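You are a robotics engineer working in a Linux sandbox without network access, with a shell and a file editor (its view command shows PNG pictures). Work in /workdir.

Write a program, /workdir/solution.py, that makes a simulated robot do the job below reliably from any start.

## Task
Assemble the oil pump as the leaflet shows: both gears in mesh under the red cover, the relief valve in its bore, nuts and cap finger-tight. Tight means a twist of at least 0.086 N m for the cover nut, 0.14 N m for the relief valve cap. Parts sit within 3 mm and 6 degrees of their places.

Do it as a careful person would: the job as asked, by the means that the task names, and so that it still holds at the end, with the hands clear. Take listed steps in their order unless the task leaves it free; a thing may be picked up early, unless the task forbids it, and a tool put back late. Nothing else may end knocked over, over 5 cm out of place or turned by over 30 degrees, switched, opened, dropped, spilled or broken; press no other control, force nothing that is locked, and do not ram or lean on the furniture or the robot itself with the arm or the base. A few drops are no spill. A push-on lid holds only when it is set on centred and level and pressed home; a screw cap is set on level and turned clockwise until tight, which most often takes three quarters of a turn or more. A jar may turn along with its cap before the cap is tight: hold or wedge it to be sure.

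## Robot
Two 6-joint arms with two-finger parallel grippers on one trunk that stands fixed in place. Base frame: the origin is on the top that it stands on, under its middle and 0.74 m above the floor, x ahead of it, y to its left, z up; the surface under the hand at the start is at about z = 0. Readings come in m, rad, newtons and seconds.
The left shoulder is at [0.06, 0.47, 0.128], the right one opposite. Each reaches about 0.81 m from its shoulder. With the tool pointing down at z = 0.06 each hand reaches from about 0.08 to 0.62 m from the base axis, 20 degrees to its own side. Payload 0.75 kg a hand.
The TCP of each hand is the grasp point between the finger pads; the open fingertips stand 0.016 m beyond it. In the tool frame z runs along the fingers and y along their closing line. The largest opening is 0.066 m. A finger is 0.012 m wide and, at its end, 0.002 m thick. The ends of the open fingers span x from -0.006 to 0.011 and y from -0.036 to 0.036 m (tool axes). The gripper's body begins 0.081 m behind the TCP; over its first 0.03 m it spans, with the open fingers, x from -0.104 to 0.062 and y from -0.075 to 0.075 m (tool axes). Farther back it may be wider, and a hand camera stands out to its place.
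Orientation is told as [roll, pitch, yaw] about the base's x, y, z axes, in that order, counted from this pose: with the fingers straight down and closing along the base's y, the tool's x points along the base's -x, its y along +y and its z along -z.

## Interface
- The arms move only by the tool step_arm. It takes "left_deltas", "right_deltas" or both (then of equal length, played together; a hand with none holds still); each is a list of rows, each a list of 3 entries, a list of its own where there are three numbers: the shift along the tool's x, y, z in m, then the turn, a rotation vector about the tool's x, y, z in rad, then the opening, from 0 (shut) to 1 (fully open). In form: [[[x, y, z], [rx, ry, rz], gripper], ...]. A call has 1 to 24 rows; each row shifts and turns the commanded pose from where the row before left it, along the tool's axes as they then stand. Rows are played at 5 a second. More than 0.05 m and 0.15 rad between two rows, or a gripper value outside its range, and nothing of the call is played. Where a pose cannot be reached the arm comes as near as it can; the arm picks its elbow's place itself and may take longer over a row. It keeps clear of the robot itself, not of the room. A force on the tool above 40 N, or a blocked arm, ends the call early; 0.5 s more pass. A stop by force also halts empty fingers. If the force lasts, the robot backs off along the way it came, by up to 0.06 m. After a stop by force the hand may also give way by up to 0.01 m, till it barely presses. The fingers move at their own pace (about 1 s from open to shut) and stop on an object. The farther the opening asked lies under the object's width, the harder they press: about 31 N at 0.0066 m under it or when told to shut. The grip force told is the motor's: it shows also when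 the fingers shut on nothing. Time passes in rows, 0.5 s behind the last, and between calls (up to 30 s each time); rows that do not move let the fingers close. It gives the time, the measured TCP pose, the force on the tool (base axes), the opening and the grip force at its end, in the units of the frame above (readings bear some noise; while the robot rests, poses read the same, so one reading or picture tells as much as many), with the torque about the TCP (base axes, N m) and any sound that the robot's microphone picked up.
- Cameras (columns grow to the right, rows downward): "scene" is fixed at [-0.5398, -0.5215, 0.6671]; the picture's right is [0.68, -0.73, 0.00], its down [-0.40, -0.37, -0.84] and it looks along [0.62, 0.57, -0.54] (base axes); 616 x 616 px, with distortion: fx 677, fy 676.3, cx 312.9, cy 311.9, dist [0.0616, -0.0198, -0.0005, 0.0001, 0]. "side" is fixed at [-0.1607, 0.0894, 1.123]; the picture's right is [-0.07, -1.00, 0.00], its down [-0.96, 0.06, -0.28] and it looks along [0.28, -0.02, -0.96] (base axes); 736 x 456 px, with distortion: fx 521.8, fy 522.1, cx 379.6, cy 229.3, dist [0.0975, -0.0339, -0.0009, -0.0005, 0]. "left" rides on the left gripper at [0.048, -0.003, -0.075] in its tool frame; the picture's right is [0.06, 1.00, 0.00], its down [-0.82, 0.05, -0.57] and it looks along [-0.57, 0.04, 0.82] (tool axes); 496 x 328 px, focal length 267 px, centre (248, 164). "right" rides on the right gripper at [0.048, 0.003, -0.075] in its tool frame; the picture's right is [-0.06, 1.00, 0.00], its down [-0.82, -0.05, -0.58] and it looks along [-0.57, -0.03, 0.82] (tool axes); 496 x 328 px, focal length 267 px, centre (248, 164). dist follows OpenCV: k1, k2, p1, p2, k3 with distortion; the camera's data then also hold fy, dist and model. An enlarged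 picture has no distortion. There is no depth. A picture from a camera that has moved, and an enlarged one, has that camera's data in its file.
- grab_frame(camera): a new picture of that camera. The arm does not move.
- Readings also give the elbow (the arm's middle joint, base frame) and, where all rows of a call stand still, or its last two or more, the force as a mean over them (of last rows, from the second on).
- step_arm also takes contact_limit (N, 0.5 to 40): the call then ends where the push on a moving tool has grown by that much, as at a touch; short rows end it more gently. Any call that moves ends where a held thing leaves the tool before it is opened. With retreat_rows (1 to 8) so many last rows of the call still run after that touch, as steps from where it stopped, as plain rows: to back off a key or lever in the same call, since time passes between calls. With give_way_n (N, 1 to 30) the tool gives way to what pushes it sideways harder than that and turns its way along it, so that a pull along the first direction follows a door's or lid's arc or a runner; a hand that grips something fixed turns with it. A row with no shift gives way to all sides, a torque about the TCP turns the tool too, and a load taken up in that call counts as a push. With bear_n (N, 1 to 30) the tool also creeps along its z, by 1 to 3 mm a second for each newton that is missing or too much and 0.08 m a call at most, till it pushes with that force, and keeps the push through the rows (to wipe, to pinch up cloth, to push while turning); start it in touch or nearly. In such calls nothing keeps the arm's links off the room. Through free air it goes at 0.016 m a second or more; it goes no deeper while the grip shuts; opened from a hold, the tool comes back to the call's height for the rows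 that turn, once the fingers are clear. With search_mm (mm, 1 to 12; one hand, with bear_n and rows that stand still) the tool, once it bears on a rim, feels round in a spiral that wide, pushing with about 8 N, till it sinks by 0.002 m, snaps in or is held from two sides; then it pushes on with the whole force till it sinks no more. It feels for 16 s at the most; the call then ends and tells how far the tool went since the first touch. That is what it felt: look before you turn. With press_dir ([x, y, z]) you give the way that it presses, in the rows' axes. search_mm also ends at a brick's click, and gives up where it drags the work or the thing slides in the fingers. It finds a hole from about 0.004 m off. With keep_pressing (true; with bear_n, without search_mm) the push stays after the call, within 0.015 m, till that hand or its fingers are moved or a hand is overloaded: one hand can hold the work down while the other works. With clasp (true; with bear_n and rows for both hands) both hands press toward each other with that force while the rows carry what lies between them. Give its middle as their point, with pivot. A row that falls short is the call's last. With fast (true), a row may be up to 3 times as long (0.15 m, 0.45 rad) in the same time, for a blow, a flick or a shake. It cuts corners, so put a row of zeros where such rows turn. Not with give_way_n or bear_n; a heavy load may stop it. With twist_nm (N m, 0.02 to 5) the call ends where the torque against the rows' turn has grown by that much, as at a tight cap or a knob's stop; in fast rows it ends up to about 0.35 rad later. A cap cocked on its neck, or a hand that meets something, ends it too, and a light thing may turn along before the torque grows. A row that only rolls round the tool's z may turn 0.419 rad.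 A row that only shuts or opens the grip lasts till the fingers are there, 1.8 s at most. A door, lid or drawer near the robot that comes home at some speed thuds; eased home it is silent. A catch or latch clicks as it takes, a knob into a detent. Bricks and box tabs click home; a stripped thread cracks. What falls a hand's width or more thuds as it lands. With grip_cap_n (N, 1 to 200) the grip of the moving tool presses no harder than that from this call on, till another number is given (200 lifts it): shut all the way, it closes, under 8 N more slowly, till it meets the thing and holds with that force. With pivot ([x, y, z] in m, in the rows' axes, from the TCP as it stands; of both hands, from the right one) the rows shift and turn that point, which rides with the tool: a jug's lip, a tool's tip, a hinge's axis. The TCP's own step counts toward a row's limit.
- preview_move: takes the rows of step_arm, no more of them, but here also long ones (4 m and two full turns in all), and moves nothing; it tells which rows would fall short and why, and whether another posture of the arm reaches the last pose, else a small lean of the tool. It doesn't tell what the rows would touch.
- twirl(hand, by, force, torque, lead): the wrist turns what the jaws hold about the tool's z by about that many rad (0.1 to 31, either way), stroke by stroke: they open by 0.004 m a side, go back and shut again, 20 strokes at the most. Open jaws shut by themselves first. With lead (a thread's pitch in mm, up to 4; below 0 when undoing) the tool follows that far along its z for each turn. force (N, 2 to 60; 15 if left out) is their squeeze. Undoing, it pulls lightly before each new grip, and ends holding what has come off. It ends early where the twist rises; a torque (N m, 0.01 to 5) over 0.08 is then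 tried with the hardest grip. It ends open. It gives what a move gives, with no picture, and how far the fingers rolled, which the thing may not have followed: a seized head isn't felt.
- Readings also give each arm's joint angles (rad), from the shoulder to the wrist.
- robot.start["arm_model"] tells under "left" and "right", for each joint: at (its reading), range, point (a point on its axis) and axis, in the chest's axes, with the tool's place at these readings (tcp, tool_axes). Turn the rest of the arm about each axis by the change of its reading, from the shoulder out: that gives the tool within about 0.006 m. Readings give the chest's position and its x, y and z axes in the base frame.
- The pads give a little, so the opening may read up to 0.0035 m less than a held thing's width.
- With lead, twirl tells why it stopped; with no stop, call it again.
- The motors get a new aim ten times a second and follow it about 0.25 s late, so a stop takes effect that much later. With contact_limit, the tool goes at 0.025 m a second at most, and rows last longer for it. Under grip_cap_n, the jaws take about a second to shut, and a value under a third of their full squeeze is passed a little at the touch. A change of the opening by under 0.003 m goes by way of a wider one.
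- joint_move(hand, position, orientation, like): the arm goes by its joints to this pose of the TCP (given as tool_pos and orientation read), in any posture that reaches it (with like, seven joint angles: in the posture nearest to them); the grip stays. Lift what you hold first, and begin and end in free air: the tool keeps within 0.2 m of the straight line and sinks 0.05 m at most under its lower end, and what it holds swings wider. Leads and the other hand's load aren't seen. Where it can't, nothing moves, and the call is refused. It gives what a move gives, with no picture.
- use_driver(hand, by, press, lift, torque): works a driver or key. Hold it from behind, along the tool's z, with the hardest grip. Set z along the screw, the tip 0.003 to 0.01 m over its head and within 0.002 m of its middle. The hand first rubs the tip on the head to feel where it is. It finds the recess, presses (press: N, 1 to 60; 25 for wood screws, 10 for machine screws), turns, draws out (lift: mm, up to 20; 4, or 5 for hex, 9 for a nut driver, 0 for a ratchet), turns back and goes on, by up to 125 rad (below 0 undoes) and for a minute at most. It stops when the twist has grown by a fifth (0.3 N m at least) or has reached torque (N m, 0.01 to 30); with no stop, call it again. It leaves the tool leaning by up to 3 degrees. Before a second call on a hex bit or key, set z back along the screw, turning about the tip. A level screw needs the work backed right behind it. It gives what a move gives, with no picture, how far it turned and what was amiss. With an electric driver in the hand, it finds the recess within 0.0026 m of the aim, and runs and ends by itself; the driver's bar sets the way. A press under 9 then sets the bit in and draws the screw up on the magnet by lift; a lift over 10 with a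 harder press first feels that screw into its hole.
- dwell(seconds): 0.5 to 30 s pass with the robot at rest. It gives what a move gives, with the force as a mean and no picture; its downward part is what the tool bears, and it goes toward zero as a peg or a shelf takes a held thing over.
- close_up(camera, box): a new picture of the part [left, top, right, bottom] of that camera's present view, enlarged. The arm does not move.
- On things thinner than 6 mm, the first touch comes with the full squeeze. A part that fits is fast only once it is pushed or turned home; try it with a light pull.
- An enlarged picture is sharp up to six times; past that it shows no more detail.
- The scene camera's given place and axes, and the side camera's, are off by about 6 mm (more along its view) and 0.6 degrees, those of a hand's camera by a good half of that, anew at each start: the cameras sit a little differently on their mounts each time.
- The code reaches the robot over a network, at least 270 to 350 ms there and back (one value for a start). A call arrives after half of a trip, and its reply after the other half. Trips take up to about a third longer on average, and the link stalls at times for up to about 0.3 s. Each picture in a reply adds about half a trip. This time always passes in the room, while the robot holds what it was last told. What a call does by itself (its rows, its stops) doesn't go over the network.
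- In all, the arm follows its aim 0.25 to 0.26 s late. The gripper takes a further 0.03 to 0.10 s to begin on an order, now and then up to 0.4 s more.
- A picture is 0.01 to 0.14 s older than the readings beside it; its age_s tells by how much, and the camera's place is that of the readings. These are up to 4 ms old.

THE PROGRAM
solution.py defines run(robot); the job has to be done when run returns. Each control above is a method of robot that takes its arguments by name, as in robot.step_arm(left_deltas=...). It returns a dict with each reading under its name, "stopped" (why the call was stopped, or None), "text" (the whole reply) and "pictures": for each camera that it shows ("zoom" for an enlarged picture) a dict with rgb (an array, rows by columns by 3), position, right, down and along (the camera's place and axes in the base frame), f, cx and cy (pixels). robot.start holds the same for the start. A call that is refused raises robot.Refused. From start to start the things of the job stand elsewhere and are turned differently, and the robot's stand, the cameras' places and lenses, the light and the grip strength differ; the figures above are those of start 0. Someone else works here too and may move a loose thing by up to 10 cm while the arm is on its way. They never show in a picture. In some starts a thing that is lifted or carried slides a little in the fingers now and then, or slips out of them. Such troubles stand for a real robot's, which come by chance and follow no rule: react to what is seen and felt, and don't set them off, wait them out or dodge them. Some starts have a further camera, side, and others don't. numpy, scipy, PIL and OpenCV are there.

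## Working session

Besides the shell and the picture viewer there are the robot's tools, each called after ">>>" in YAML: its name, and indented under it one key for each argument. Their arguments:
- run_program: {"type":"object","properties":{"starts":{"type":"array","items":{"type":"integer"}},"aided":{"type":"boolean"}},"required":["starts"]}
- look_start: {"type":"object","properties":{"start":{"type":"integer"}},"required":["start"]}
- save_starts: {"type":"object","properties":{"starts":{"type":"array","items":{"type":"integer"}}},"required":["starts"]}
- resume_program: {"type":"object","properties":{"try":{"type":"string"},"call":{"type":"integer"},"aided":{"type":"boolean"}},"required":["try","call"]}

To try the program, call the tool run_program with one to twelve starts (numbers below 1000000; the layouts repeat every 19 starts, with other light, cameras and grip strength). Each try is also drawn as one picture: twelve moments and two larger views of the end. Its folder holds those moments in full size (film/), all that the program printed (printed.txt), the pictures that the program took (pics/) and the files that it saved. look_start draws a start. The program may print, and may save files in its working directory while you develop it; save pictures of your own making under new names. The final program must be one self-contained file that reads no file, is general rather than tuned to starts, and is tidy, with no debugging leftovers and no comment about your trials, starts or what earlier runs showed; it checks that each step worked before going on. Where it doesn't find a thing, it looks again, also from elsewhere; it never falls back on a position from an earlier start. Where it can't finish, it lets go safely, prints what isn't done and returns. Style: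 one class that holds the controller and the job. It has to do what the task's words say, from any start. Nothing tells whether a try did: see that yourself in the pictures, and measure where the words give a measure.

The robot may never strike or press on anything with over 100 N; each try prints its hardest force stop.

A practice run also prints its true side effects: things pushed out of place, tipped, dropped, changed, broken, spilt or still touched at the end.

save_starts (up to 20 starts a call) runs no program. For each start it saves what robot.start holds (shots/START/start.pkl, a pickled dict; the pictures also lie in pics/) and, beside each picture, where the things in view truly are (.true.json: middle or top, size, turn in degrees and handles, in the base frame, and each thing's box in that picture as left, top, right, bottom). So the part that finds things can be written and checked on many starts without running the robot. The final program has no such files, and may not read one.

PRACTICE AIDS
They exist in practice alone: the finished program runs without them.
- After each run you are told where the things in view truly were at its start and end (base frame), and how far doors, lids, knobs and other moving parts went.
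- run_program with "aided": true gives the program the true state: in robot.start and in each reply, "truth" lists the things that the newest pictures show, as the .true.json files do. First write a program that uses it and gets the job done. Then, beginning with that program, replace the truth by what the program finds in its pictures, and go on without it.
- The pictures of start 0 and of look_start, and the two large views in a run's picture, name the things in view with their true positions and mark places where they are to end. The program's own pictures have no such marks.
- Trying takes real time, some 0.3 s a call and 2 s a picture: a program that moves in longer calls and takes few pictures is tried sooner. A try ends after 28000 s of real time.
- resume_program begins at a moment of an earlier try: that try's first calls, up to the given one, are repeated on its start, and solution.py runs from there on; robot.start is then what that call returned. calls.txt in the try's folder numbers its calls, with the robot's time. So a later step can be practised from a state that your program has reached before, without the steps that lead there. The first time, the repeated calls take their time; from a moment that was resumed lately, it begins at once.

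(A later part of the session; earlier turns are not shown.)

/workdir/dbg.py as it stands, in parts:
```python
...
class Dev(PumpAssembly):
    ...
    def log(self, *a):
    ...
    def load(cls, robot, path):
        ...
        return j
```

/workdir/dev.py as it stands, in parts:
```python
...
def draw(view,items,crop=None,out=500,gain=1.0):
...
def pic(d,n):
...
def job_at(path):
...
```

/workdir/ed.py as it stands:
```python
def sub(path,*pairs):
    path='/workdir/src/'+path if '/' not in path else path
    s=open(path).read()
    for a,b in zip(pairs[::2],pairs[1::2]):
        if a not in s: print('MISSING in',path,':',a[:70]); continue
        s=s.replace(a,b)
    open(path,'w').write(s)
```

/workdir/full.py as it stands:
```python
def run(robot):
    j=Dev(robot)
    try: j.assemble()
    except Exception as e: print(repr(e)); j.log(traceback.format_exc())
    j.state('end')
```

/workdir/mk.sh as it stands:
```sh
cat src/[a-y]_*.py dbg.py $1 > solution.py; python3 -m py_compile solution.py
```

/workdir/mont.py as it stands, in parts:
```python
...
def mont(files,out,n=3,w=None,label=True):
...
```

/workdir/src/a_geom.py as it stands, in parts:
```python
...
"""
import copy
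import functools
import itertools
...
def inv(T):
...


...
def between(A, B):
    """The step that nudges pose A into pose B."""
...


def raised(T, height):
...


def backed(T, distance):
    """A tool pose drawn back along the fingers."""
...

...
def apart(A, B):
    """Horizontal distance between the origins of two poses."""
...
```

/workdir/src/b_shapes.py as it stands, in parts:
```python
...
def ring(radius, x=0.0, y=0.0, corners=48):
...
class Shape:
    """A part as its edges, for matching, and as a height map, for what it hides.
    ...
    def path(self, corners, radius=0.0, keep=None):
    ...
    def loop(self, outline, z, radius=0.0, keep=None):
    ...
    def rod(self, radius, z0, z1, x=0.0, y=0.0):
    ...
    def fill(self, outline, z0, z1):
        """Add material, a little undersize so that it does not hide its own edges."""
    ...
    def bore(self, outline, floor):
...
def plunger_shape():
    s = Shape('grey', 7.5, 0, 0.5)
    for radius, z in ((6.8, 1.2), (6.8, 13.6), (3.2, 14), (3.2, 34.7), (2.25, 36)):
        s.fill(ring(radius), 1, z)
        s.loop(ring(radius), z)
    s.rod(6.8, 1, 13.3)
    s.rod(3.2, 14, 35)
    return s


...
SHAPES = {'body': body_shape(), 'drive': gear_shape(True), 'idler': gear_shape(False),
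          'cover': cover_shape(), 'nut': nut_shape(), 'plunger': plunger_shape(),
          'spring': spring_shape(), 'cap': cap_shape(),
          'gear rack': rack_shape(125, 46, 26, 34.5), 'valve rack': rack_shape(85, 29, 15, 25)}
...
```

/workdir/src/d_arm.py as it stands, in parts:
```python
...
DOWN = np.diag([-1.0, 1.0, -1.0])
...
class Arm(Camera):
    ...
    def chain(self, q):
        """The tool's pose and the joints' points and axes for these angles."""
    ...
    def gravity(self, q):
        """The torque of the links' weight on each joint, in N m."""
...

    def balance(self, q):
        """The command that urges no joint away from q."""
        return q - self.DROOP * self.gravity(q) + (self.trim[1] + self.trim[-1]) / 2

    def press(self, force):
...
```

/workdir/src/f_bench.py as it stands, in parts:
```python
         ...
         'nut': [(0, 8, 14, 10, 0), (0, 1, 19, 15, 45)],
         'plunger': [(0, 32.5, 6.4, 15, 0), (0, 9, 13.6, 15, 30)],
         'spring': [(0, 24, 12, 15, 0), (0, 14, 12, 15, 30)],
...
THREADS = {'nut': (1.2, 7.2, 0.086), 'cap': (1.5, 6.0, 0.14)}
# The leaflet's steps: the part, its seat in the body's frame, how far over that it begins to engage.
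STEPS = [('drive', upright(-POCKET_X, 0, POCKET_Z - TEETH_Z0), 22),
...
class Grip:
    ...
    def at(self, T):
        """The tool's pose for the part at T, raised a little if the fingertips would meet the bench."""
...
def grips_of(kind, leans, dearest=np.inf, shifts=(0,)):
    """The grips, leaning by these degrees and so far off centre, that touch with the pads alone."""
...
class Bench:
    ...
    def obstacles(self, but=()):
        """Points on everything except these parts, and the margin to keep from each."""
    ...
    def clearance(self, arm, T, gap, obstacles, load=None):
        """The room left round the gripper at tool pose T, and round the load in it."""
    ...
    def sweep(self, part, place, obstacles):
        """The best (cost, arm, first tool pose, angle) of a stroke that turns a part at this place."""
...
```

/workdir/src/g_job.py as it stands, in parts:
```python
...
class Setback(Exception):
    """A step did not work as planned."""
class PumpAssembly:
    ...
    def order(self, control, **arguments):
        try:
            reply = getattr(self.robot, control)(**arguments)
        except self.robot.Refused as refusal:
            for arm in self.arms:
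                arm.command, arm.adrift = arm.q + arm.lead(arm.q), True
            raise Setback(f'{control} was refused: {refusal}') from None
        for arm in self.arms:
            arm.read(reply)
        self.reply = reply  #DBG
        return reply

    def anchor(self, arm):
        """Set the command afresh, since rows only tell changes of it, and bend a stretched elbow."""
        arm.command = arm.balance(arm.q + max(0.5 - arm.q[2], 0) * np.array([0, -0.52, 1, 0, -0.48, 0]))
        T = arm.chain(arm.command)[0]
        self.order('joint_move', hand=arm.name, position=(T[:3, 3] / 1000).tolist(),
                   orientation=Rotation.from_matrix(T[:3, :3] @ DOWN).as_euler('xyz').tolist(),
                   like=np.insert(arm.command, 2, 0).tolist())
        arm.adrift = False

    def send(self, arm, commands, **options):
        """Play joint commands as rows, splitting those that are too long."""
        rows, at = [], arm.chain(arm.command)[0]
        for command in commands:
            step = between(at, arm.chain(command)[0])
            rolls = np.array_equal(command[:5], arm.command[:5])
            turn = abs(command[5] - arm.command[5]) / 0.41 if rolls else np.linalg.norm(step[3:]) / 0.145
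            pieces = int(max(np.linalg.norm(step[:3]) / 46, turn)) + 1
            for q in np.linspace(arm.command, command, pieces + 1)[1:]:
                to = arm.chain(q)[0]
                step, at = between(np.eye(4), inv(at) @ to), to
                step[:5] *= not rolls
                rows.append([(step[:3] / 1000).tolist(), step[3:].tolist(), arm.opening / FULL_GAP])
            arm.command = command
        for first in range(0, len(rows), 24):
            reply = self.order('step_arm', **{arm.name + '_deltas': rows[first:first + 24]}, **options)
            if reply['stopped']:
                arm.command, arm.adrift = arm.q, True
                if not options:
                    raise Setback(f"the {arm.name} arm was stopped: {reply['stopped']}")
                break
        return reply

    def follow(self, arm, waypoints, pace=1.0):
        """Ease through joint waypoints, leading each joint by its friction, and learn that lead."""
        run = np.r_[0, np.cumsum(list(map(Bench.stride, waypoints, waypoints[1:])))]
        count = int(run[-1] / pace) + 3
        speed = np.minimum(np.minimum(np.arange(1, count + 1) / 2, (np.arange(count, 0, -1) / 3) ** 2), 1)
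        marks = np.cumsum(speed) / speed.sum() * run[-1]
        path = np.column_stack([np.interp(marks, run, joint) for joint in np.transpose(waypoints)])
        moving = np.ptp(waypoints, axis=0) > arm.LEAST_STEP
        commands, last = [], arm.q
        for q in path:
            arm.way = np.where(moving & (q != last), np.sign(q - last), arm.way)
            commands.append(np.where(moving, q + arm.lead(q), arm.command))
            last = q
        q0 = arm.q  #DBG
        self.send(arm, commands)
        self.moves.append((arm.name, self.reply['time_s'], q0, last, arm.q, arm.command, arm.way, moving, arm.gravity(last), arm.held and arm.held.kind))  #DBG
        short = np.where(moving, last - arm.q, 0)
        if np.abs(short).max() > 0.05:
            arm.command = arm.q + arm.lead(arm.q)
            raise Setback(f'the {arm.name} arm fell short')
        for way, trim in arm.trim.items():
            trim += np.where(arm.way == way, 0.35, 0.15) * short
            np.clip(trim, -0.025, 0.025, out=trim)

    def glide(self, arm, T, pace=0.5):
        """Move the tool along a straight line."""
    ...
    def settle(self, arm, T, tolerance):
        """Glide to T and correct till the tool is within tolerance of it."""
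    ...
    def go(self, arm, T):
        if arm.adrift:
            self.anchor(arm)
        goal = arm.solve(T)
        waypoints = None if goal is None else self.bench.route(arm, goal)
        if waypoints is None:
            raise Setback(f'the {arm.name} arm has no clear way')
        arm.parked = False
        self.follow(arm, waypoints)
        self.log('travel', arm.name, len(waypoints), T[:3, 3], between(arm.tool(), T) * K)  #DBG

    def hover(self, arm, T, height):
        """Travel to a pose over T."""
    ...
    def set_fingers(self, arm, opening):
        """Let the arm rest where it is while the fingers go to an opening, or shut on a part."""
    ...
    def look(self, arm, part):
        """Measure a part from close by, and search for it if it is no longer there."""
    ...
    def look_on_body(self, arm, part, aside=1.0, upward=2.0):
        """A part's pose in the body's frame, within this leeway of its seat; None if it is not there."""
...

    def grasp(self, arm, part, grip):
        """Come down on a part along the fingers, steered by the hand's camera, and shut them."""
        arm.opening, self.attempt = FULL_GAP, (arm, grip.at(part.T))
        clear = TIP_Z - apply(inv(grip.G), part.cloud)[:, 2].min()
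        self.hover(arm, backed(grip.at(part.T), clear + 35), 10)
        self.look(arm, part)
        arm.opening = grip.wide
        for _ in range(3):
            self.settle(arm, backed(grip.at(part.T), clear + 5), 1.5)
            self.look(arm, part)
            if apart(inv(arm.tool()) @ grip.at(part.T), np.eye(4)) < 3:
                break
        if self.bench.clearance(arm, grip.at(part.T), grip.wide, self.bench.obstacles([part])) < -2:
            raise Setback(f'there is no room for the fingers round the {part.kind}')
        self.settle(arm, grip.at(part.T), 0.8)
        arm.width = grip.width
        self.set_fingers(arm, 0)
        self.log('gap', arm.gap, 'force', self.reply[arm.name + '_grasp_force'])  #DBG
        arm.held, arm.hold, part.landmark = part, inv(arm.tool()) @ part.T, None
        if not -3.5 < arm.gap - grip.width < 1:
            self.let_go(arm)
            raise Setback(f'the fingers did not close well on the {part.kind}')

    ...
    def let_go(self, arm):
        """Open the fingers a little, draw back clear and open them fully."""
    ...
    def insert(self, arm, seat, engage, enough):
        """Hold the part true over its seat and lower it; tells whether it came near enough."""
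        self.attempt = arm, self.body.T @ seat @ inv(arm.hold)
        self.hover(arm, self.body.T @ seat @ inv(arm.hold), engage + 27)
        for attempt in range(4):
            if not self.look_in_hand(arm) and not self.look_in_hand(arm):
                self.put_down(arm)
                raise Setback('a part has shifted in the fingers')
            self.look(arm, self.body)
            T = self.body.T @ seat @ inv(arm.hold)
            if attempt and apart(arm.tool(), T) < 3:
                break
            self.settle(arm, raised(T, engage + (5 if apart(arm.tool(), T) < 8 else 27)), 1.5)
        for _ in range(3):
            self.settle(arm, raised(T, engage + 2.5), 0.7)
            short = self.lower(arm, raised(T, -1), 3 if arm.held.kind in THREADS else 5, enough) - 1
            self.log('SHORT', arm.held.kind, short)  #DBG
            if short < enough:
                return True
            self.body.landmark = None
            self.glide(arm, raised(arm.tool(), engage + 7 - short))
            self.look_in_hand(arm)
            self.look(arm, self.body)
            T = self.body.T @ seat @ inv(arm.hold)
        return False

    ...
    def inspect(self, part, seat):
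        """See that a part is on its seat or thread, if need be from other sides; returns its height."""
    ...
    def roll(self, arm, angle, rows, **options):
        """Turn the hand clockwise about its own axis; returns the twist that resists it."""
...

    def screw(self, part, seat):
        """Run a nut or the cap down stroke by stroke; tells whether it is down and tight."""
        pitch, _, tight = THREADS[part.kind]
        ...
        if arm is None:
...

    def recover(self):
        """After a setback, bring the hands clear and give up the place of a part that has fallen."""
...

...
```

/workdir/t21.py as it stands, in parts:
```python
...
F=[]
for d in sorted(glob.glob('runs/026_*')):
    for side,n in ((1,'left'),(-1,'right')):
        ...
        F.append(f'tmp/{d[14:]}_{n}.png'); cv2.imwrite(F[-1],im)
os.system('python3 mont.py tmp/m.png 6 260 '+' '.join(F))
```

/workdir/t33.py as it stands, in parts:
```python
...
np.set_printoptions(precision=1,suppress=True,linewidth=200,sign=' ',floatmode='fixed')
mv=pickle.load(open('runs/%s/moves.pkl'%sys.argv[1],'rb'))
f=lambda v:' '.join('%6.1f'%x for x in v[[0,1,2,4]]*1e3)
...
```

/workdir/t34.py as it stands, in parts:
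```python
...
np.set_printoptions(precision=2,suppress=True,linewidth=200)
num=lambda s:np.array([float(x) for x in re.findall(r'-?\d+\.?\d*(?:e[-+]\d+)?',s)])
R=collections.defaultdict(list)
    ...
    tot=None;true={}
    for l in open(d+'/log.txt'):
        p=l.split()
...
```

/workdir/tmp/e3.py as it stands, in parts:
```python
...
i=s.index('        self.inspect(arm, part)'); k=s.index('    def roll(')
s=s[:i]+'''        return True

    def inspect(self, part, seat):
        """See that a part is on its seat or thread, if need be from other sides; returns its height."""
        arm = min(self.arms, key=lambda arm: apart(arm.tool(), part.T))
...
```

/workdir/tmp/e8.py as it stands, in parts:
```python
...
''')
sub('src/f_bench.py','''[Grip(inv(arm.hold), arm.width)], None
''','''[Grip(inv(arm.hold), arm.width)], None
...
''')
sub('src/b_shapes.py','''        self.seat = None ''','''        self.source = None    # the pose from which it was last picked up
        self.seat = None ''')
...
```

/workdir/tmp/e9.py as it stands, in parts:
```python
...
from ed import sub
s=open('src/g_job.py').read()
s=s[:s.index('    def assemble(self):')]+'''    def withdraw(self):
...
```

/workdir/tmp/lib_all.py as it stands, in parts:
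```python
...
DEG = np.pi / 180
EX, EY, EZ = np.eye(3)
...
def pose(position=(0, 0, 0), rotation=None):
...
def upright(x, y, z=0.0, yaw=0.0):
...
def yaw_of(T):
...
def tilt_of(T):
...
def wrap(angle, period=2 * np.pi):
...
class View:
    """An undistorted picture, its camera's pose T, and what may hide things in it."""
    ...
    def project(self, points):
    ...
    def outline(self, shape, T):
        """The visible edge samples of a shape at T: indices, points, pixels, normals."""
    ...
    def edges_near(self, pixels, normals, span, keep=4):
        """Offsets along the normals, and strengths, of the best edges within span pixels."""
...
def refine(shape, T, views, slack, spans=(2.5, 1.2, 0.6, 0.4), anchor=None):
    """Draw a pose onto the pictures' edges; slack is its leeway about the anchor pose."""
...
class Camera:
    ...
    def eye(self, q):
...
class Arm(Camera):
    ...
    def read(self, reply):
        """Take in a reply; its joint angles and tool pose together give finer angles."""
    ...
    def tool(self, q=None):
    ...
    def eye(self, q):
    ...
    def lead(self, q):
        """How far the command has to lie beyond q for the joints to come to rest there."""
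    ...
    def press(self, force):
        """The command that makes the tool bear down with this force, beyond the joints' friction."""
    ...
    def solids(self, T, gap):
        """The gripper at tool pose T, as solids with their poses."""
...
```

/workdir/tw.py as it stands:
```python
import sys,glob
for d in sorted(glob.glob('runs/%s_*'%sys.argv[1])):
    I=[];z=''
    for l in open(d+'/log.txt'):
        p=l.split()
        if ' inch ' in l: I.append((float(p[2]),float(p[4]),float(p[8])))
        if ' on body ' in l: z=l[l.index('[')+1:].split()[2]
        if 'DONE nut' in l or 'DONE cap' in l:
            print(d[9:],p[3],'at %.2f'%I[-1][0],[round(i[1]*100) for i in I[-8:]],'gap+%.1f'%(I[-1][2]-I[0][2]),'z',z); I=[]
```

```bash
cd /workdir && cat > t35.py <<'E'
from dev import *
import re
num=lambda s:np.array([float(x) for x in re.findall(r'-?\d+\.?\d*(?:e[-+]\d+)?',s)])
kind=sys.argv[1]; V=[]
for d in sorted(glob.glob('runs/029_*')+glob.glob('runs/026_*')):
    L=open(d+'/log.txt').read().splitlines()
    h=[l for l in L if 'held_'+kind in l]; s=[l for l in L if 'DONE '+kind in l]; pl=[l for l in L if 'PLAN '+kind in l]
    if not h or not s: continue
    j=job_at(d+'/state_%s.pkl.gz'%s[0].split(':')[0]); a=j.arms[pl[0].split()[3]=='right']
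    n,t=num(h[0].split()[0])[:2]; q=[m[4] for m in pickle.load(open(d+'/moves.pkl','rb')) if m[1]<t][-1]
    try: v=View(pic(d,int(n)),a.eye(q),a.solids(a.tool(q),5.5 if kind=='plunger' else 11)[:4])
    except Exception as e: print(e); continue
    V.append((v,upright(*num(h[0][h[0].index('['):h[0].index(']')]))))
def mk(R,r,z0,z1,z2):
    s = Shape('grey', 7.5, 0, 0.5)
    for radius, z in ((R, z0), (R, z1), (r, z2), (r, 34.7), (2.25, 36)):
        s.fill(ring(radius), 1, z); s.loop(ring(radius), z)
    s.rod(R, 1, 13.3); s.rod(r, 14, 35)
    return s
def sp(R,r):
    s = Shape('blue', 6.5, 0, 0.4)
    s.fill(ring(5.6), 0.8, 27.2); s.bore(ring(4.8), 0); s.height = 28
    for side in (0.8, -0.8): s.loop(ring(r), 27.2, side)
    s.loop(ring(r), 0.8, 0.8); s.rod(R, 1, 27)
    return s
for p in ([(6.8,3.2,1.2,13.6,14),(7,3.2,1.2,13.6,14),(7,3.3,1.2,13.6,14),(6.9,3.25,1.2,13.6,14),(6.8,3.2,1.2,14,14),(6.8,3.2,0.4,14,14),(6.8,3.2,0.4,13.6,14),(6.9,3.2,0.6,14,14)] if kind=='plunger' else [(5.9,5.2),(6,5.2),(6,5.3)]):
    s=(mk if kind=='plunger' else sp)(*p); M=[refine(s,T,[v],[8,8,8,.02,.02,.05],(1.2,.6,.4,.3,.3)) for v,T in V]
    z=np.array([m.T[2,3] for m in M]); print(p,len(z),'z %.2f +- %.2f share %.3f tilt %.2f'%(np.median(z),z.std(),np.mean([m.share for m in M]),np.mean([tilt_of(m.T)/DEG for m in M])))
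    if p[:5]==(6.8,3.2,1.2,13.6,14): mont([draw(v,[(s,m.T)],20,420,1.3) for (v,_),m in list(zip(V,M))[:4]],'tmp/m.png',4)
E
python3 t35.py plunger; python3 t35.py spring
```

```text
(6.8, 3.2, 1.2, 13.6, 14) 23 z 2.10 +- 1.36 share 0.555 tilt 0.55
(7, 3.2, 1.2, 13.6, 14) 23 z 1.61 +- 1.25 share 0.548 tilt 0.48
(7, 3.3, 1.2, 13.6, 14) 23 z 1.58 +- 0.99 share 0.550 tilt 0.38
(6.9, 3.25, 1.2, 13.6, 14) 23 z 1.63 +- 1.08 share 0.553 tilt 0.46
(6.8, 3.2, 1.2, 14, 14) 23 z 2.46 +- 1.47 share 0.554 tilt 0.58
(6.8, 3.2, 0.4, 14, 14) 23 z 2.86 +- 1.62 share 0.554 tilt 0.81
(6.8, 3.2, 0.4, 13.6, 14) 23 z 2.49 +- 1.51 share 0.558 tilt 0.77
(6.9, 3.2, 0.6, 14, 14) 23 z 1.96 +- 1.41 share 0.554 tilt 0.73
(5.9, 5.2) 21 z -0.03 +- 1.14 share 0.470 tilt 0.82
(6, 5.2) 21 z -0.18 +- 1.15 share 0.469 tilt 0.79
(6, 5.3) 21 z -1.16 +- 1.42 share 0.466 tilt 0.77
```

View /workdir/tmp/m.png

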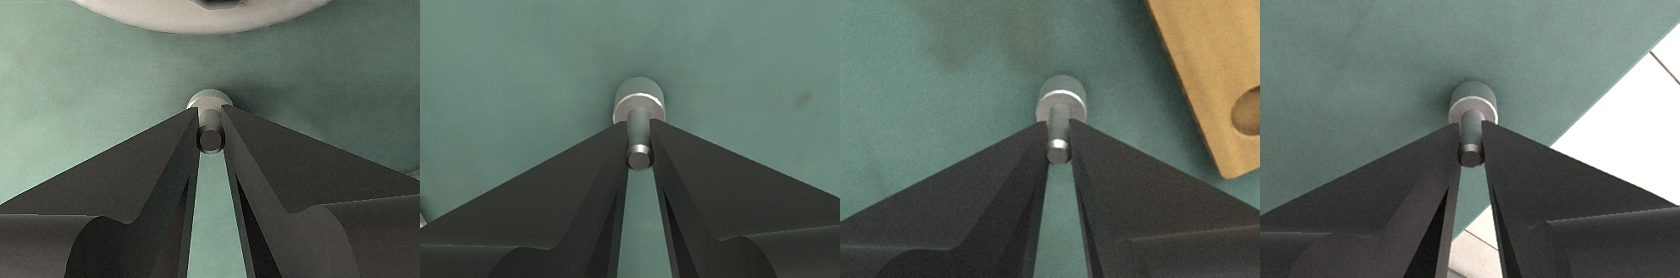

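```bash
cd /workdir && python3 - <<'E'
s=open('t35.py').read()
s=s.replace("def mk(","print([round(refine(SHAPES[kind],T,[v],[2,2,2,.02,.02,.05]).share,2) for v,T in V], [v.project(T[:3,3]).round() for v,T in V[:3]],[T[:3,3] for v,T in V[:3]])\nV=[(v,T) for v,T in V if refine(SHAPES[kind],T,[v],[2,2,2,.02,.02,.05]).share>.6]\ndef mk(")
open('t35.py','w').write(s)
E
python3 t35.py plunger
```

```text
[0.0, 0.0, 0.0, 0.0, np.float64(0.07), np.float64(0.8), 0.0, 0.0, np.float64(0.86), 0.0, np.float64(0.88), np.float64(0.86), np.float64(0.86), np.float64(0.81), np.float64(0.85), np.float64(0.89), np.float64(0.86), np.float64(0.85), np.float64(0.89), np.float64(0.84), np.float64(0.69), np.float64(0.9), np.float64(0.87)] [array([ -12., -177.]), array([146., 353.]), array([-24., 671.])] [array([ 47.24, -55.45,   0.63]), array([231.89, -39.58,   1.26]), array([ 247.55, -227.74,    1.47])]
(6.8, 3.2, 1.2, 13.6, 14) 15 z 3.79 +- 1.14 share 0.847 tilt 0.83
(7, 3.2, 1.2, 13.6, 14) 15 z 2.35 +- 1.47 share 0.836 tilt 0.73
(7, 3.3, 1.2, 13.6, 14) 15 z 1.74 +- 1.21 share 0.838 tilt 0.59
(6.9, 3.25, 1.2, 13.6, 14) 15 z 2.90 +- 1.14 share 0.843 tilt 0.71
(6.8, 3.2, 1.2, 14, 14) 15 z 4.12 +- 1.13 share 0.845 tilt 0.89
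(6.8, 3.2, 0.4, 14, 14) 15 z 4.34 +- 1.12 share 0.844 tilt 1.22
(6.8, 3.2, 0.4, 13.6, 14) 15 z 4.09 +- 1.08 share 0.850 tilt 1.17
(6.9, 3.2, 0.6, 14, 14) 15 z 3.53 +- 1.20 share 0.845 tilt 1.12
```

View /workdir/tmp/m.png

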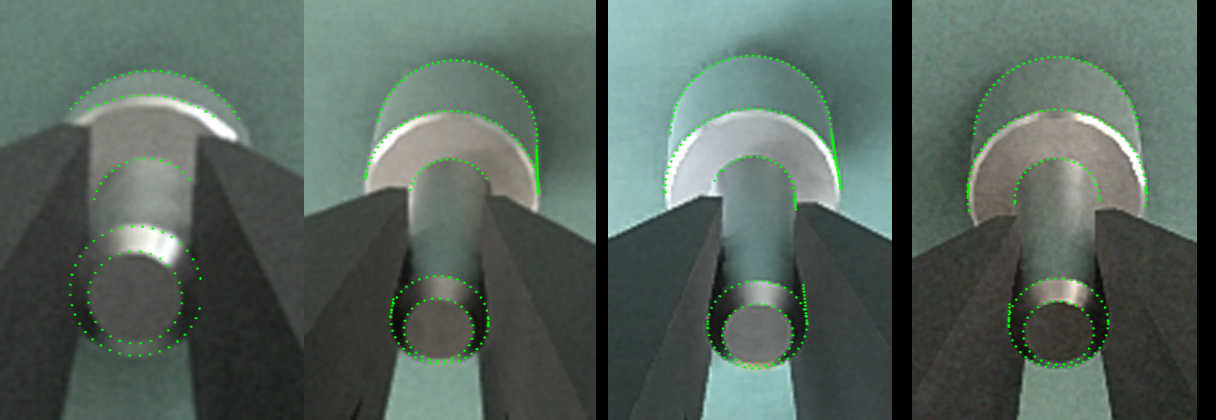

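```bash
cd /workdir && python3 - <<'E'
s=open('t35.py').read()
s=s[:s.index("def mk(")].replace("print([round","([round").replace("+glob.glob('runs/026_*')","")+'''
def mk(R,r,rt,z0,z1,z2,z3):
    s = Shape('grey', 7.5, 0, 0.5)
    for radius, z in ((R, z0), (R, z1), (r, z2), (r, z3), (rt, 36)):
        s.fill(ring(radius), 1, z); s.loop(ring(radius), z)
    s.rod(R, 1, 13.3); s.rod(r, 14, 35)
    return s
def score(p):
    s=mk(*p); out=[]
    for v,T in V:
        e=v.T[:3,3]; m=T[:3,3]+18*EZ; T=pose((m-e)*(-T[2,3])/(m-e)[2])@T
        m=refine(s,T,[v],[8,8,.01,.005,.005,.05],(.6,.4,.3))
        _,_,px,n=v.outline(s,m.T); o,w=v.edges_near(px,n,3); out.append((np.exp(-o**2)*w).max(1).mean())
    return np.mean(out)
p=np.array([7,3.3,2.33,1.2,13.2,14,34.7]); b=score(p)
for st in (1,.5,.5):
    for k in range(7):
        for sg in (1,-1):
            while True:
                c=p.copy(); c[k]+=sg*st*(.08 if k<3 else .3); x=score(c)
                if x>b: p,b=c,x
                else: break
    s=mk(*p); M=[refine(s,T,[v],[8,8,8,.02,.02,.05],(1.2,.6,.4,.3,.3)) for v,T in V]; z=np.array([m.T[2,3] for m in M])
    print(p,b,'z %.2f +- %.2f share %.3f'%(np.median(z),z.std(),np.mean([m.share for m in M])))
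print(score([6.8,3.2,2.25,1.2,13.6,14,34.7]))
'''
open('t36.py','w').write(s)
E
time python3 t36.py plunger
```

```text
[ 6.92  3.38  2.33  1.2  13.2  14.   34.7 ] 0.5029505141535283 z 0.45 +- 1.12 share 0.841
[ 6.92  3.34  2.33  1.2  13.35 13.85 34.7 ] 0.5045410269423805 z 1.01 +- 1.12 share 0.841
[ 6.96  3.34  2.29  1.35 13.35 13.85 34.7 ] 0.5118358509983871 z 1.12 +- 1.12 share 0.839
0.4265538597727157
real	0m4.932s
user	0m4.960s
sys	0m0.096s
```

```bash
cd /workdir && cat > tmp/e10.py <<'E'
import sys; sys.path.insert(0,'/workdir')
from ed import sub
sub('src/b_shapes.py','((6.8, 1.2), (6.8, 13.6), (3.2, 14), (3.2, 34.7), (2.25, 36))','((6.95, 1.3), (6.95, 13.3), (3.38, 14), (3.38, 34.7), (2.33, 36))',
 's.rod(6.8, 1, 13.3)','s.rod(6.95, 1, 13.3)','s.rod(3.2, 14, 35)','s.rod(3.38, 14, 35)')
sub('src/f_bench.py',"(0, 32.5, 6.4, 15, 0), (0, 9, 13.6, 15, 30)","(0, 32.5, 6.7, 15, 0), (0, 9, 13.9, 15, 30)")
sub('src/a_geom.py','import copy\n','import contextlib\nimport copy\n')
sub('src/g_job.py','''        """Set the command afresh, since rows only tell changes of it, and bend a stretched elbow."""
        arm.command = arm.balance(arm.q + max(0.5 - arm.q[2], 0) * np.array([0, -0.52, 1, 0, -0.48, 0]))
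        T = arm.chain(arm.command)[0]
        self.order('joint_move', hand=arm.name, position=(T[:3, 3] / 1000).tolist(),
                   orientation=Rotation.from_matrix(T[:3, :3] @ DOWN).as_euler('xyz').tolist(),
                   like=np.insert(arm.command, 2, 0).tolist())
        arm.adrift = False
''','''        """Set a doubtful command afresh, as rows only tell changes of it, and bend a stretched elbow."""
        drift = arm.drift()
        if not arm.adrift and np.abs(drift).max() < 0.009:
            return
        command = arm.balance(arm.q + max(0.5 - arm.q[2], 0) * np.array([0, -0.52, 1, 0, -0.48, 0])) - drift
        T = arm.chain(command)[0]
        self.log('ANCHOR', arm.name, drift * 1e3)  #DBG
        with contextlib.suppress(Setback):
            self.order('joint_move', hand=arm.name, position=(T[:3, 3] / 1000).tolist(),
                       orientation=Rotation.from_matrix(T[:3, :3] @ DOWN).as_euler('xyz').tolist(),
                       like=np.insert(command, 2, 0).tolist())
            arm.command, arm.adrift = command, False
            arm.trim = {way: trim - drift for way, trim in arm.trim.items()}
''','''        if arm.adrift:
            self.anchor(arm)
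''','''        self.anchor(arm)
''','''            self.glide(arm, raised(arm.tool(), engage + 7 - short))
''','''            self.glide(arm, raised(arm.tool(), engage + 8 - short))
            arm.adrift = True
            self.anchor(arm)
''','''    def grasp(self, arm, part, grip):''','''    def aim(self, arm, part, grip):
        """Measure a part; returns the tool's pose for this grip, provided that it is still a good one."""
        self.look(arm, part)
        T = grip.at(part.T)
        room = self.bench.clearance(arm, T, grip.wide, self.bench.obstacles([part]))
        if room < -2 or np.linalg.norm(between(arm.tool(), T)[3:5]) > 0.3:
            raise Setback(f'the {part.kind} calls for another grip')
        return T

    def grasp(self, arm, part, grip):''','''        self.look(arm, part)
        arm.opening = grip.wide
        for _ in range(3):
            self.settle(arm, backed(grip.at(part.T), clear + 5), 1.5)
            self.look(arm, part)
            if apart(inv(arm.tool()) @ grip.at(part.T), np.eye(4)) < 3:
                break
        if self.bench.clearance(arm, grip.at(part.T), grip.wide, self.bench.obstacles([part])) < -2:
            raise Setback(f'there is no room for the fingers round the {part.kind}')
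        self.settle(arm, grip.at(part.T), 0.8)
''','''        T = self.aim(arm, part, grip)
        arm.opening = grip.wide
        for _ in range(3):
            self.settle(arm, backed(T, clear + 5), 1.5)
            T = self.aim(arm, part, grip)
            if apart(inv(arm.tool()) @ T, np.eye(4)) < 3:
                break
        self.settle(arm, T, 0.8)
''')
sub('src/d_arm.py','''    def balance(self, q):
        """The command that urges no joint away from q."""
        return q - self.DROOP * self.gravity(q) + (self.trim[1] + self.trim[-1]) / 2
''','''    def drift(self):
        """The part of the learnt lead that is the same both ways."""
        return (self.trim[1] + self.trim[-1]) / 2

    def balance(self, q):
        """The command that urges no joint away from q."""
        return q - self.DROOP * self.gravity(q) + self.drift()
''')
E
python3 tmp/e10.py; grep -n "def anchor" -A18 src/g_job.py | head -30; grep -c "def aim" src/g_job.py; for f in runs/029_start{48,49,51,52,54,55,58}/log.txt; do grep " right \[" $f | grep -v found| tail -1 | sed 's/  */ /g' | awk -F'[][]' '{print $1, $6, "|", $8}'; done
```

```text
40:    def anchor(self, arm):
41-        """Set a doubtful command afresh, as rows only tell changes of it, and bend a stretched elbow."""
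42-        drift = arm.drift()
43-        if not arm.adrift and np.abs(drift).max() < 0.009:
44-            return
45-        command = arm.balance(arm.q + max(0.5 - arm.q[2], 0) * np.array([0, -0.52, 1, 0, -0.48, 0])) - drift
46-        T = arm.chain(command)[0]
47-        self.log('ANCHOR', arm.name, drift * 1e3)  #DBG
48-        with contextlib.suppress(Setback):
49-            self.order('joint_move', hand=arm.name, position=(T[:3, 3] / 1000).tolist(),
50-                       orientation=Rotation.from_matrix(T[:3, :3] @ DOWN).as_euler('xyz').tolist(),
51-                       like=np.insert(command, 2, 0).tolist())
52-            arm.command, arm.adrift = command, False
53-            arm.trim = {way: trim - drift for way, trim in arm.trim.items()}
54-
55-    def send(self, arm, commands, **options):
56-        """Play joint commands as rows, splitting those that are too long."""
57-        rows, at = [], arm.chain(arm.command)[0]
58-        for command in commands:
1
711:1320/1648 right   0.25 -0.44 -6.43 -1.22 5.92 0.61 |  0.21 -4.38 -7.3 -2.2 7.77 2.69
567:988/1301 right  -2.92 -2.26 10.11 0.04 -7.67 8.29 | -3.41 -7.04 2.97 -2.14 -8.17 4.83
614:1077/1344 right  -2.73 1.02 -0.1 1.21 -3.69 8.94 | -3.21 5.31 -6.68 -0.06 -3.16 11.78
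633:1071/1357 right   1.31 -6.82 13.49 1.15 -7.42 14.2  |  -3.56 -17.97 7.21 -1.73 -5.4 9.02
573:1027/1288 right  -1.91 -0.6 6.05 2.86 -2.12 14.88 |  -7.18 -11.74 0.62 0.78 -2.44 8.92
708:1313/1780 right  -3.49 -8.81 12.73 3.07 -3.99 10.74 |  -5.21 -10.35 8.73 2.66 -6.04 8.19
874:1476/1813 right   0.16 0.56 6.91 1.17 -6.4 10.25 | -3.69 -8.98 5.4 -1.53 -8.43 6.97
```

```bash
cd /workdir && python3 - <<'E'
from ed import sub
sub('src/g_job.py',"arm.command, arm.adrift = arm.q, True","arm.command, arm.adrift = arm.q + arm.drift(), True",
"""            arm.command = arm.q + arm.lead(arm.q)
            raise Setback(f'the {arm.name} arm fell short')""","""            arm.command, arm.adrift = arm.q + arm.lead(arm.q), True
            raise Setback(f'the {arm.name} arm fell short')""")
E
python3 tw.py 029 | cut -c1-110; sh mk.sh full.py
```

```text
start48 nut at -1.70 [3, 3, -1, 1, 6, 9, 21, 35] gap+0.0 z 0.08
start48 nut at -0.42 [2, 0, 4, 3, 5, 15, 16, 23] gap+0.0 z 1.27
start48 cap at -0.23 [1, 4, 4, 6, 7, 16, 25, 27] gap+0.0 z -0.53
start49 nut at -0.66 [1, 6, 2, 5, 5, 15, 23, 28] gap+0.4 z 0.4
start49 nut at -0.62 [-3, -3, -2, 1, -3, 7, 18, 23] gap+0.2 z 1.
start49 cap at -0.20 [2, -1, 2, -2, 7, 21, 24, 19] gap+0.0 z -1.04
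start50 nut at -0.52 [-2, 0, -2, 2, 3, 8, 16, 24] gap+0.0 z 0.35
start50 nut at -0.61 [11, 0, 7, 7, 12, 10, 24, 27] gap+0.1 z 0.81
start50 cap at -0.26 [4, 2, 5, 11, 17, 21, 22, 27] gap+0.1 z -1.36
start51 nut at -0.63 [4, 0, 0, 2, 4, 11, 17, 24] gap+0.2 z 0.21
start51 nut at -0.39 [4, 2, 3, 3, 4, 12, 14, 23] gap+0.2 z 0.7
start51 cap at 0.07 [6, 3, 6, 13, 14, 20, 23, 29] gap+0.1 z -1.08
start52 nut at -0.37 [-6, -3, -1, 1, 6, 9, 17, 23] gap+0.3 z 0.92
start52 nut at -0.69 [2, 4, 2, 3, 9, 11, 21, 24] gap+0.3 z 0.58
start52 cap at 0.07 [5, 3, 1, 16, 13, 19, 25, 29] gap+0.0 z -1.05
start53 nut at -0.57 [8, 2, 9, 2, 3, 13, 13, 22] gap+0.0 z 0.27
start53 nut at -0.49 [-2, 5, -2, 8, 5, 13, 16, 18] gap+0.3 z 0.99
start53 cap at 0.06 [3, 8, 3, 3, 10, 20, 22, 24] gap+0.0 z -0.92
start54 nut at -0.26 [6, 5, 5, 8, 4, 12, 24, 24] gap+0.0 z 0.6
start54 nut at -0.34 [7, 1, 10, 4, 7, 18, 21, 25] gap+0.0 z 0.43
start54 cap at -0.05 [8, 12, 8, 9, 13, 21, 20, 24] gap+0.0 z -0.75
start55 nut at -0.56 [5, 4, 3, 4, 4, 10, 20, 25] gap+0.0 z 0.59
start55 nut at -0.63 [5, 7, 11, 2, 2, 11, 15, 22] gap+0.0 z 0.52
start55 cap at -0.12 [12, 10, 8, 14, 6, 21, 21, 26] gap+0.0 z -0.58
start56 nut at -0.20 [7, 5, 4, 6, 8, 15, 16, 19] gap+0.0 z 1.26
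start56 nut at -0.63 [0, 2, 2, 5, 11, 15, 17, 22] gap+0.1 z 0.38
start56 cap at -0.20 [8, 10, 9, 8, 12, 23, 21, 27] gap+0.0 z -1.33
start57 nut at -0.71 [2, 4, 2, 2, 3, 12, 16, 23] gap+0.0 z 1.15
start57 nut at -0.66 [1, 2, 2, 5, 4, 13, 12, 22] gap+0.0 z 1.85
start57 cap at 0.19 [8, 8, 11, 8, 12, 18, 24, 29] gap+0.0 z -0.55
start58 nut at -0.38 [6, 6, 6, 1, 10, 10, 19, 18] gap+0.4 z 1.15
start58 nut at -0.36 [4, 4, 3, 5, 9, 7, 19, 22] gap+0.4 z 0.71
start58 cap at -0.13 [5, 3, 5, 7, 9, 24, 21, 25] gap+0.0 z -1.06
start60 nut at -0.63 [2, 12, 11, 7, 11, 11, 20, 25] gap+0.3 z 0.63
start60 nut at -0.34 [6, 3, -1, 3, 5, 9, 19, 22] gap+0.0 z 0.98
```

```bash
cd /workdir && cat > t37.py <<'E'
import sys,glob,re,numpy as np
for d in sorted(glob.glob('runs/%s_*'%sys.argv[1])):
    I=[];B=[]
    for l in open(d+'/log.txt'):
        p=l.split()
        if ' inch ' in l: I.append((float(p[2]),float(p[4]),float(p[6])))
        if ' regrip ' in l: b0=B[-1]
        if 'TRUE body' in l: B.append(np.array([float(x) for x in re.findall(r'-?\d+\.?\d*(?:e[-+]\d+)?',l[l.index('['):])]))
        if 'DONE nut' in l or 'DONE cap' in l:
            I=np.array(I)
            if p[3]==sys.argv[2]: print(d[9:],'base %.3f lag %.0f'%(I[:-5,1].mean(),I[:-5,2].mean()*1e3),[round(i[1]*100) for i in I[-6:]],[round((i[2]-I[:-5,2].mean())*1e3) for i in I[-8:]],'body',(B[-1]-b0)[[0,1,3]].round(1))
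            I=[]
E
python3 t37.py 029 cap; python3 t37.py 029 nut | head -12; grep -l "torque" exp*.py
```

```text
start48 base 0.016 lag -23 [4, 6, 7, 16, 25, 27] [-1, -1, -4, -4, -1, -7, -14, -12] body [0. 0. 0.]
start49 base 0.044 lag 20 [2, -2, 7, 21, 24, 19] [0, 0, 2, 1, 4, 15, 16, 10] body [-1.  0.  0.]
start50 base 0.046 lag -19 [5, 11, 17, 21, 22, 27] [-7, 2, 0, -5, -14, -13, -14, -22] body [0. 1. 0.]
start51 base 0.047 lag 19 [6, 13, 14, 20, 23, 29] [3, 3, 2, 9, 9, 12, 15, 16] body [ 0. -1.  0.]
start52 base 0.037 lag 29 [1, 16, 13, 19, 25, 29] [1, 4, -3, 2, 8, 9, 13, 11] body [-0.1 -0.8 -1. ]
start53 base 0.033 lag -21 [3, 3, 10, 20, 22, 24] [-2, -2, -2, -3, -9, -9, -13, -11] body [0. 0. 0.]
start54 base 0.105 lag 22 [8, 9, 13, 21, 20, 24] [0, 2, -2, 6, 6, 10, 9, 14] body [ 0. -1.  0.]
start55 base 0.094 lag 29 [8, 14, 6, 21, 21, 26] [-1, -2, 1, -1, -1, 3, 6, 9] body [ 0. -2.  0.]
start56 base 0.071 lag -31 [9, 8, 12, 23, 21, 27] [0, 0, -1, -2, -5, -14, -13, -14] body [-0.  -0.2 -1. ]
start57 base 0.096 lag 18 [11, 8, 12, 18, 24, 29] [-1, -2, -2, -3, 1, 10, 14, 14] body [-1. -1.  0.]
start58 base 0.038 lag 18 [5, 7, 9, 24, 21, 25] [-2, -4, 4, 3, 3, 19, 19, 17] body [0. 0. 0.]
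start48 base 0.010 lag -11 [-1, 1, 6, 9, 21, 35] [-5, -3, -2, -7, -7, -7, -16, -24] body [0. 0. 0.]
start48 base 0.007 lag -25 [4, 3, 5, 15, 16, 23] [-3, 0, 1, -1, -6, -12, -13, -15] body [0. 0. 0.]
start49 base -0.003 lag 6 [2, 5, 5, 15, 23, 28] [3, 1, 1, 2, 6, 11, 13, 14] body [0. 0. 0.]
start49 base -0.024 lag 9 [-2, 1, -3, 7, 18, 23] [1, 0, 1, 5, 2, 1, 21, 20] body [ 0.2 -0.9 -1. ]
start50 base 0.017 lag -7 [-2, 2, 3, 8, 16, 24] [1, -1, -2, -3, -5, -5, -15, -18] body [-0.8  1.   1. ]
start50 base 0.044 lag 15 [7, 7, 12, 10, 24, 27] [3, -1, 6, 4, 7, 9, 14, 14] body [0. 0. 0.]
start51 base 0.016 lag 10 [0, 2, 4, 11, 17, 24] [0, -1, -2, -1, -4, 2, 7, 13] body [0. 0. 0.]
start51 base 0.015 lag 13 [3, 3, 4, 12, 14, 23] [8, 1, 1, 6, 5, 13, 12, 16] body [0. 0. 0.]
start52 base -0.012 lag 4 [-1, 1, 6, 9, 17, 23] [-1, 2, -3, 1, 4, 6, 8, 21] body [0. 0. 0.]
start52 base 0.002 lag 16 [2, 3, 9, 11, 21, 24] [0, 0, 0, 4, 6, 13, 13, 19] body [ 0. -1.  0.]
start53 base 0.045 lag -20 [9, 2, 3, 13, 13, 22] [-5, 3, -1, 1, 2, -9, 0, -10] body [0. 0. 0.]
start53 base 0.041 lag -20 [-2, 8, 5, 13, 16, 18] [-1, 3, -1, -5, -6, -4, -10, -13] body [0. 0. 0.]
exp2.py
exp6.py
```

```bash
cd /workdir && python3 - <<'E'
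s=open('src/g_job.py').read()
a=s.index('    def screw(self, part, seat):'); b=s.index('    def recover(self):')
s=s[:a]+'''    def take_flats(self, arm, part, seat, first):
        """The tool's pose on the flats of a nut or the cap that come next after the pose first."""
        found = self.look_on_body(arm, part, 3.0, 0.3)
        if found is None:
            raise Setback(f'the {part.kind} is not on its thread')
        self.body.T, self.body.landmark = self.body.T @ upright(*(found - seat)[:2, 3]), None
        part.seat = upright(*part.seat[:3, 3], yaw_of(found))
        poses = [raised(self.body.T, 1) @ part.seat @ grip.G for grip in grips_of(part.kind, (0,), 0)]
        return min(poses, key=lambda T: (yaw_of(first) - yaw_of(T) + 0.1) % (2 * np.pi))

    def stroke(self, arm, angle, twists, tight):
        """Turn swiftly while the thread runs free, then feel for the twist; returns (angle, snug)."""
        self.send(arm, [arm.press(3)])
        turned, snug = np.clip(self.to_turn - 2.0, 0, angle), False
        if turned:
            self.roll(arm, turned, int(turned / 0.32) + 1, twist_nm=0.2)
        self.log('swift', turned, 'to turn', self.to_turn - turned, 'twist', arm.torque[2], self.reply['stopped'], self.reply[arm.name + '_ft_force'])  #DBG
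        while turned < angle - 0.01 and not snug:
            step = min(0.06 if twists[-1] > 0.12 else 0.13, angle - turned)
            turned += step
            twists.append(self.roll(arm, step, 2))
            snug = np.mean(twists[-4:]) >= tight + TWIST_MARGIN
            self.log('inch', self.to_turn - turned, 'twist', twists[-1], 'lag', (arm.command - arm.q)[5], 'gap', arm.gap)  #DBG
        self.to_turn -= turned
        self.send(arm, [arm.balance(arm.q)])
        return turned, snug

    def screw(self, part, seat):
        """Run a nut or the cap down stroke by stroke; tells whether it is down and tight."""
        pitch, _, tight = THREADS[part.kind]
        _, arm, first, whole = self.bench.sweep(part, part.T[:3, 3], self.bench.obstacles([part]))
        if arm is None:
            raise Setback(f'no hand can turn the {part.kind}')
        self.log('SWEEP', _, arm.name, whole / DEG)  #DBG
        self.attempt, arm.width = (arm, first), grips_of(part.kind, (0,), 0)[0].width
        loose = arm.opening = 1.16 * arm.width + 4
        self.hover(arm, first, 25)
        self.look(arm, self.body)
        twists = [0, 0, 0]
        for count in range(int(50 / whole) + 3):
            T = self.take_flats(arm, part, seat, first)
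            if not count:
                self.settle(arm, raised(T, 12), 1.5)
            self.settle(arm, T, 0.8)
            self.set_fingers(arm, 0)
            self.log('regrip', arm.gap, between(arm.tool(), T) * K)  #DBG
            if not -3.5 < arm.gap - arm.width < 1:
                raise Setback(f'the fingers did not close well on the {part.kind}')
            turned, snug = self.stroke(arm, whole - wrap(yaw_of(first) - yaw_of(T)) + 0.06, twists, tight)
            height = seat[2, 3] + max(self.to_turn, 0) / (2 * np.pi) * pitch
            part.seat = upright(*seat[:2, 3], height, yaw_of(part.seat) - turned)
            if snug:
                break
            self.set_fingers(arm, loose)
            self.roll(arm, -whole, 1)
        self.let_go(arm)
        return self.inspect(part, seat) < 2.5 and snug

'''+s[b:]
open('src/g_job.py','w').write(s)
from ed import sub
sub('src/f_bench.py',"# The leaflet's steps:","TWIST_MARGIN = 0.07  # for the wrist's friction, which shows in the twist that is read\n# The leaflet's steps:")
E
sh mk.sh full.py; cat src/[a-y]_*.py | grep -v '#DBG$' | awk '{n=length($0)} n>100{a++} n>110{b++} n>120{c++} END{print NR,a,b,c}'; which black autopep8 yapf pyflakes flake8
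```

```text
2020 104 27 3which: no black in (/usr/local/sbin:/usr/local/bin:/usr/sbin:/usr/bin:/sbin:/bin)
which: no autopep8 in (/usr/local/sbin:/usr/local/bin:/usr/sbin:/usr/bin:/sbin:/bin)
which: no yapf in (/usr/local/sbin:/usr/local/bin:/usr/sbin:/usr/bin:/sbin:/bin)
which: no pyflakes in (/usr/local/sbin:/usr/local/bin:/usr/sbin:/usr/bin:/sbin:/bin)
which: no flake8 in (/usr/local/sbin:/usr/local/bin:/usr/sbin:/usr/bin:/sbin:/bin)
```

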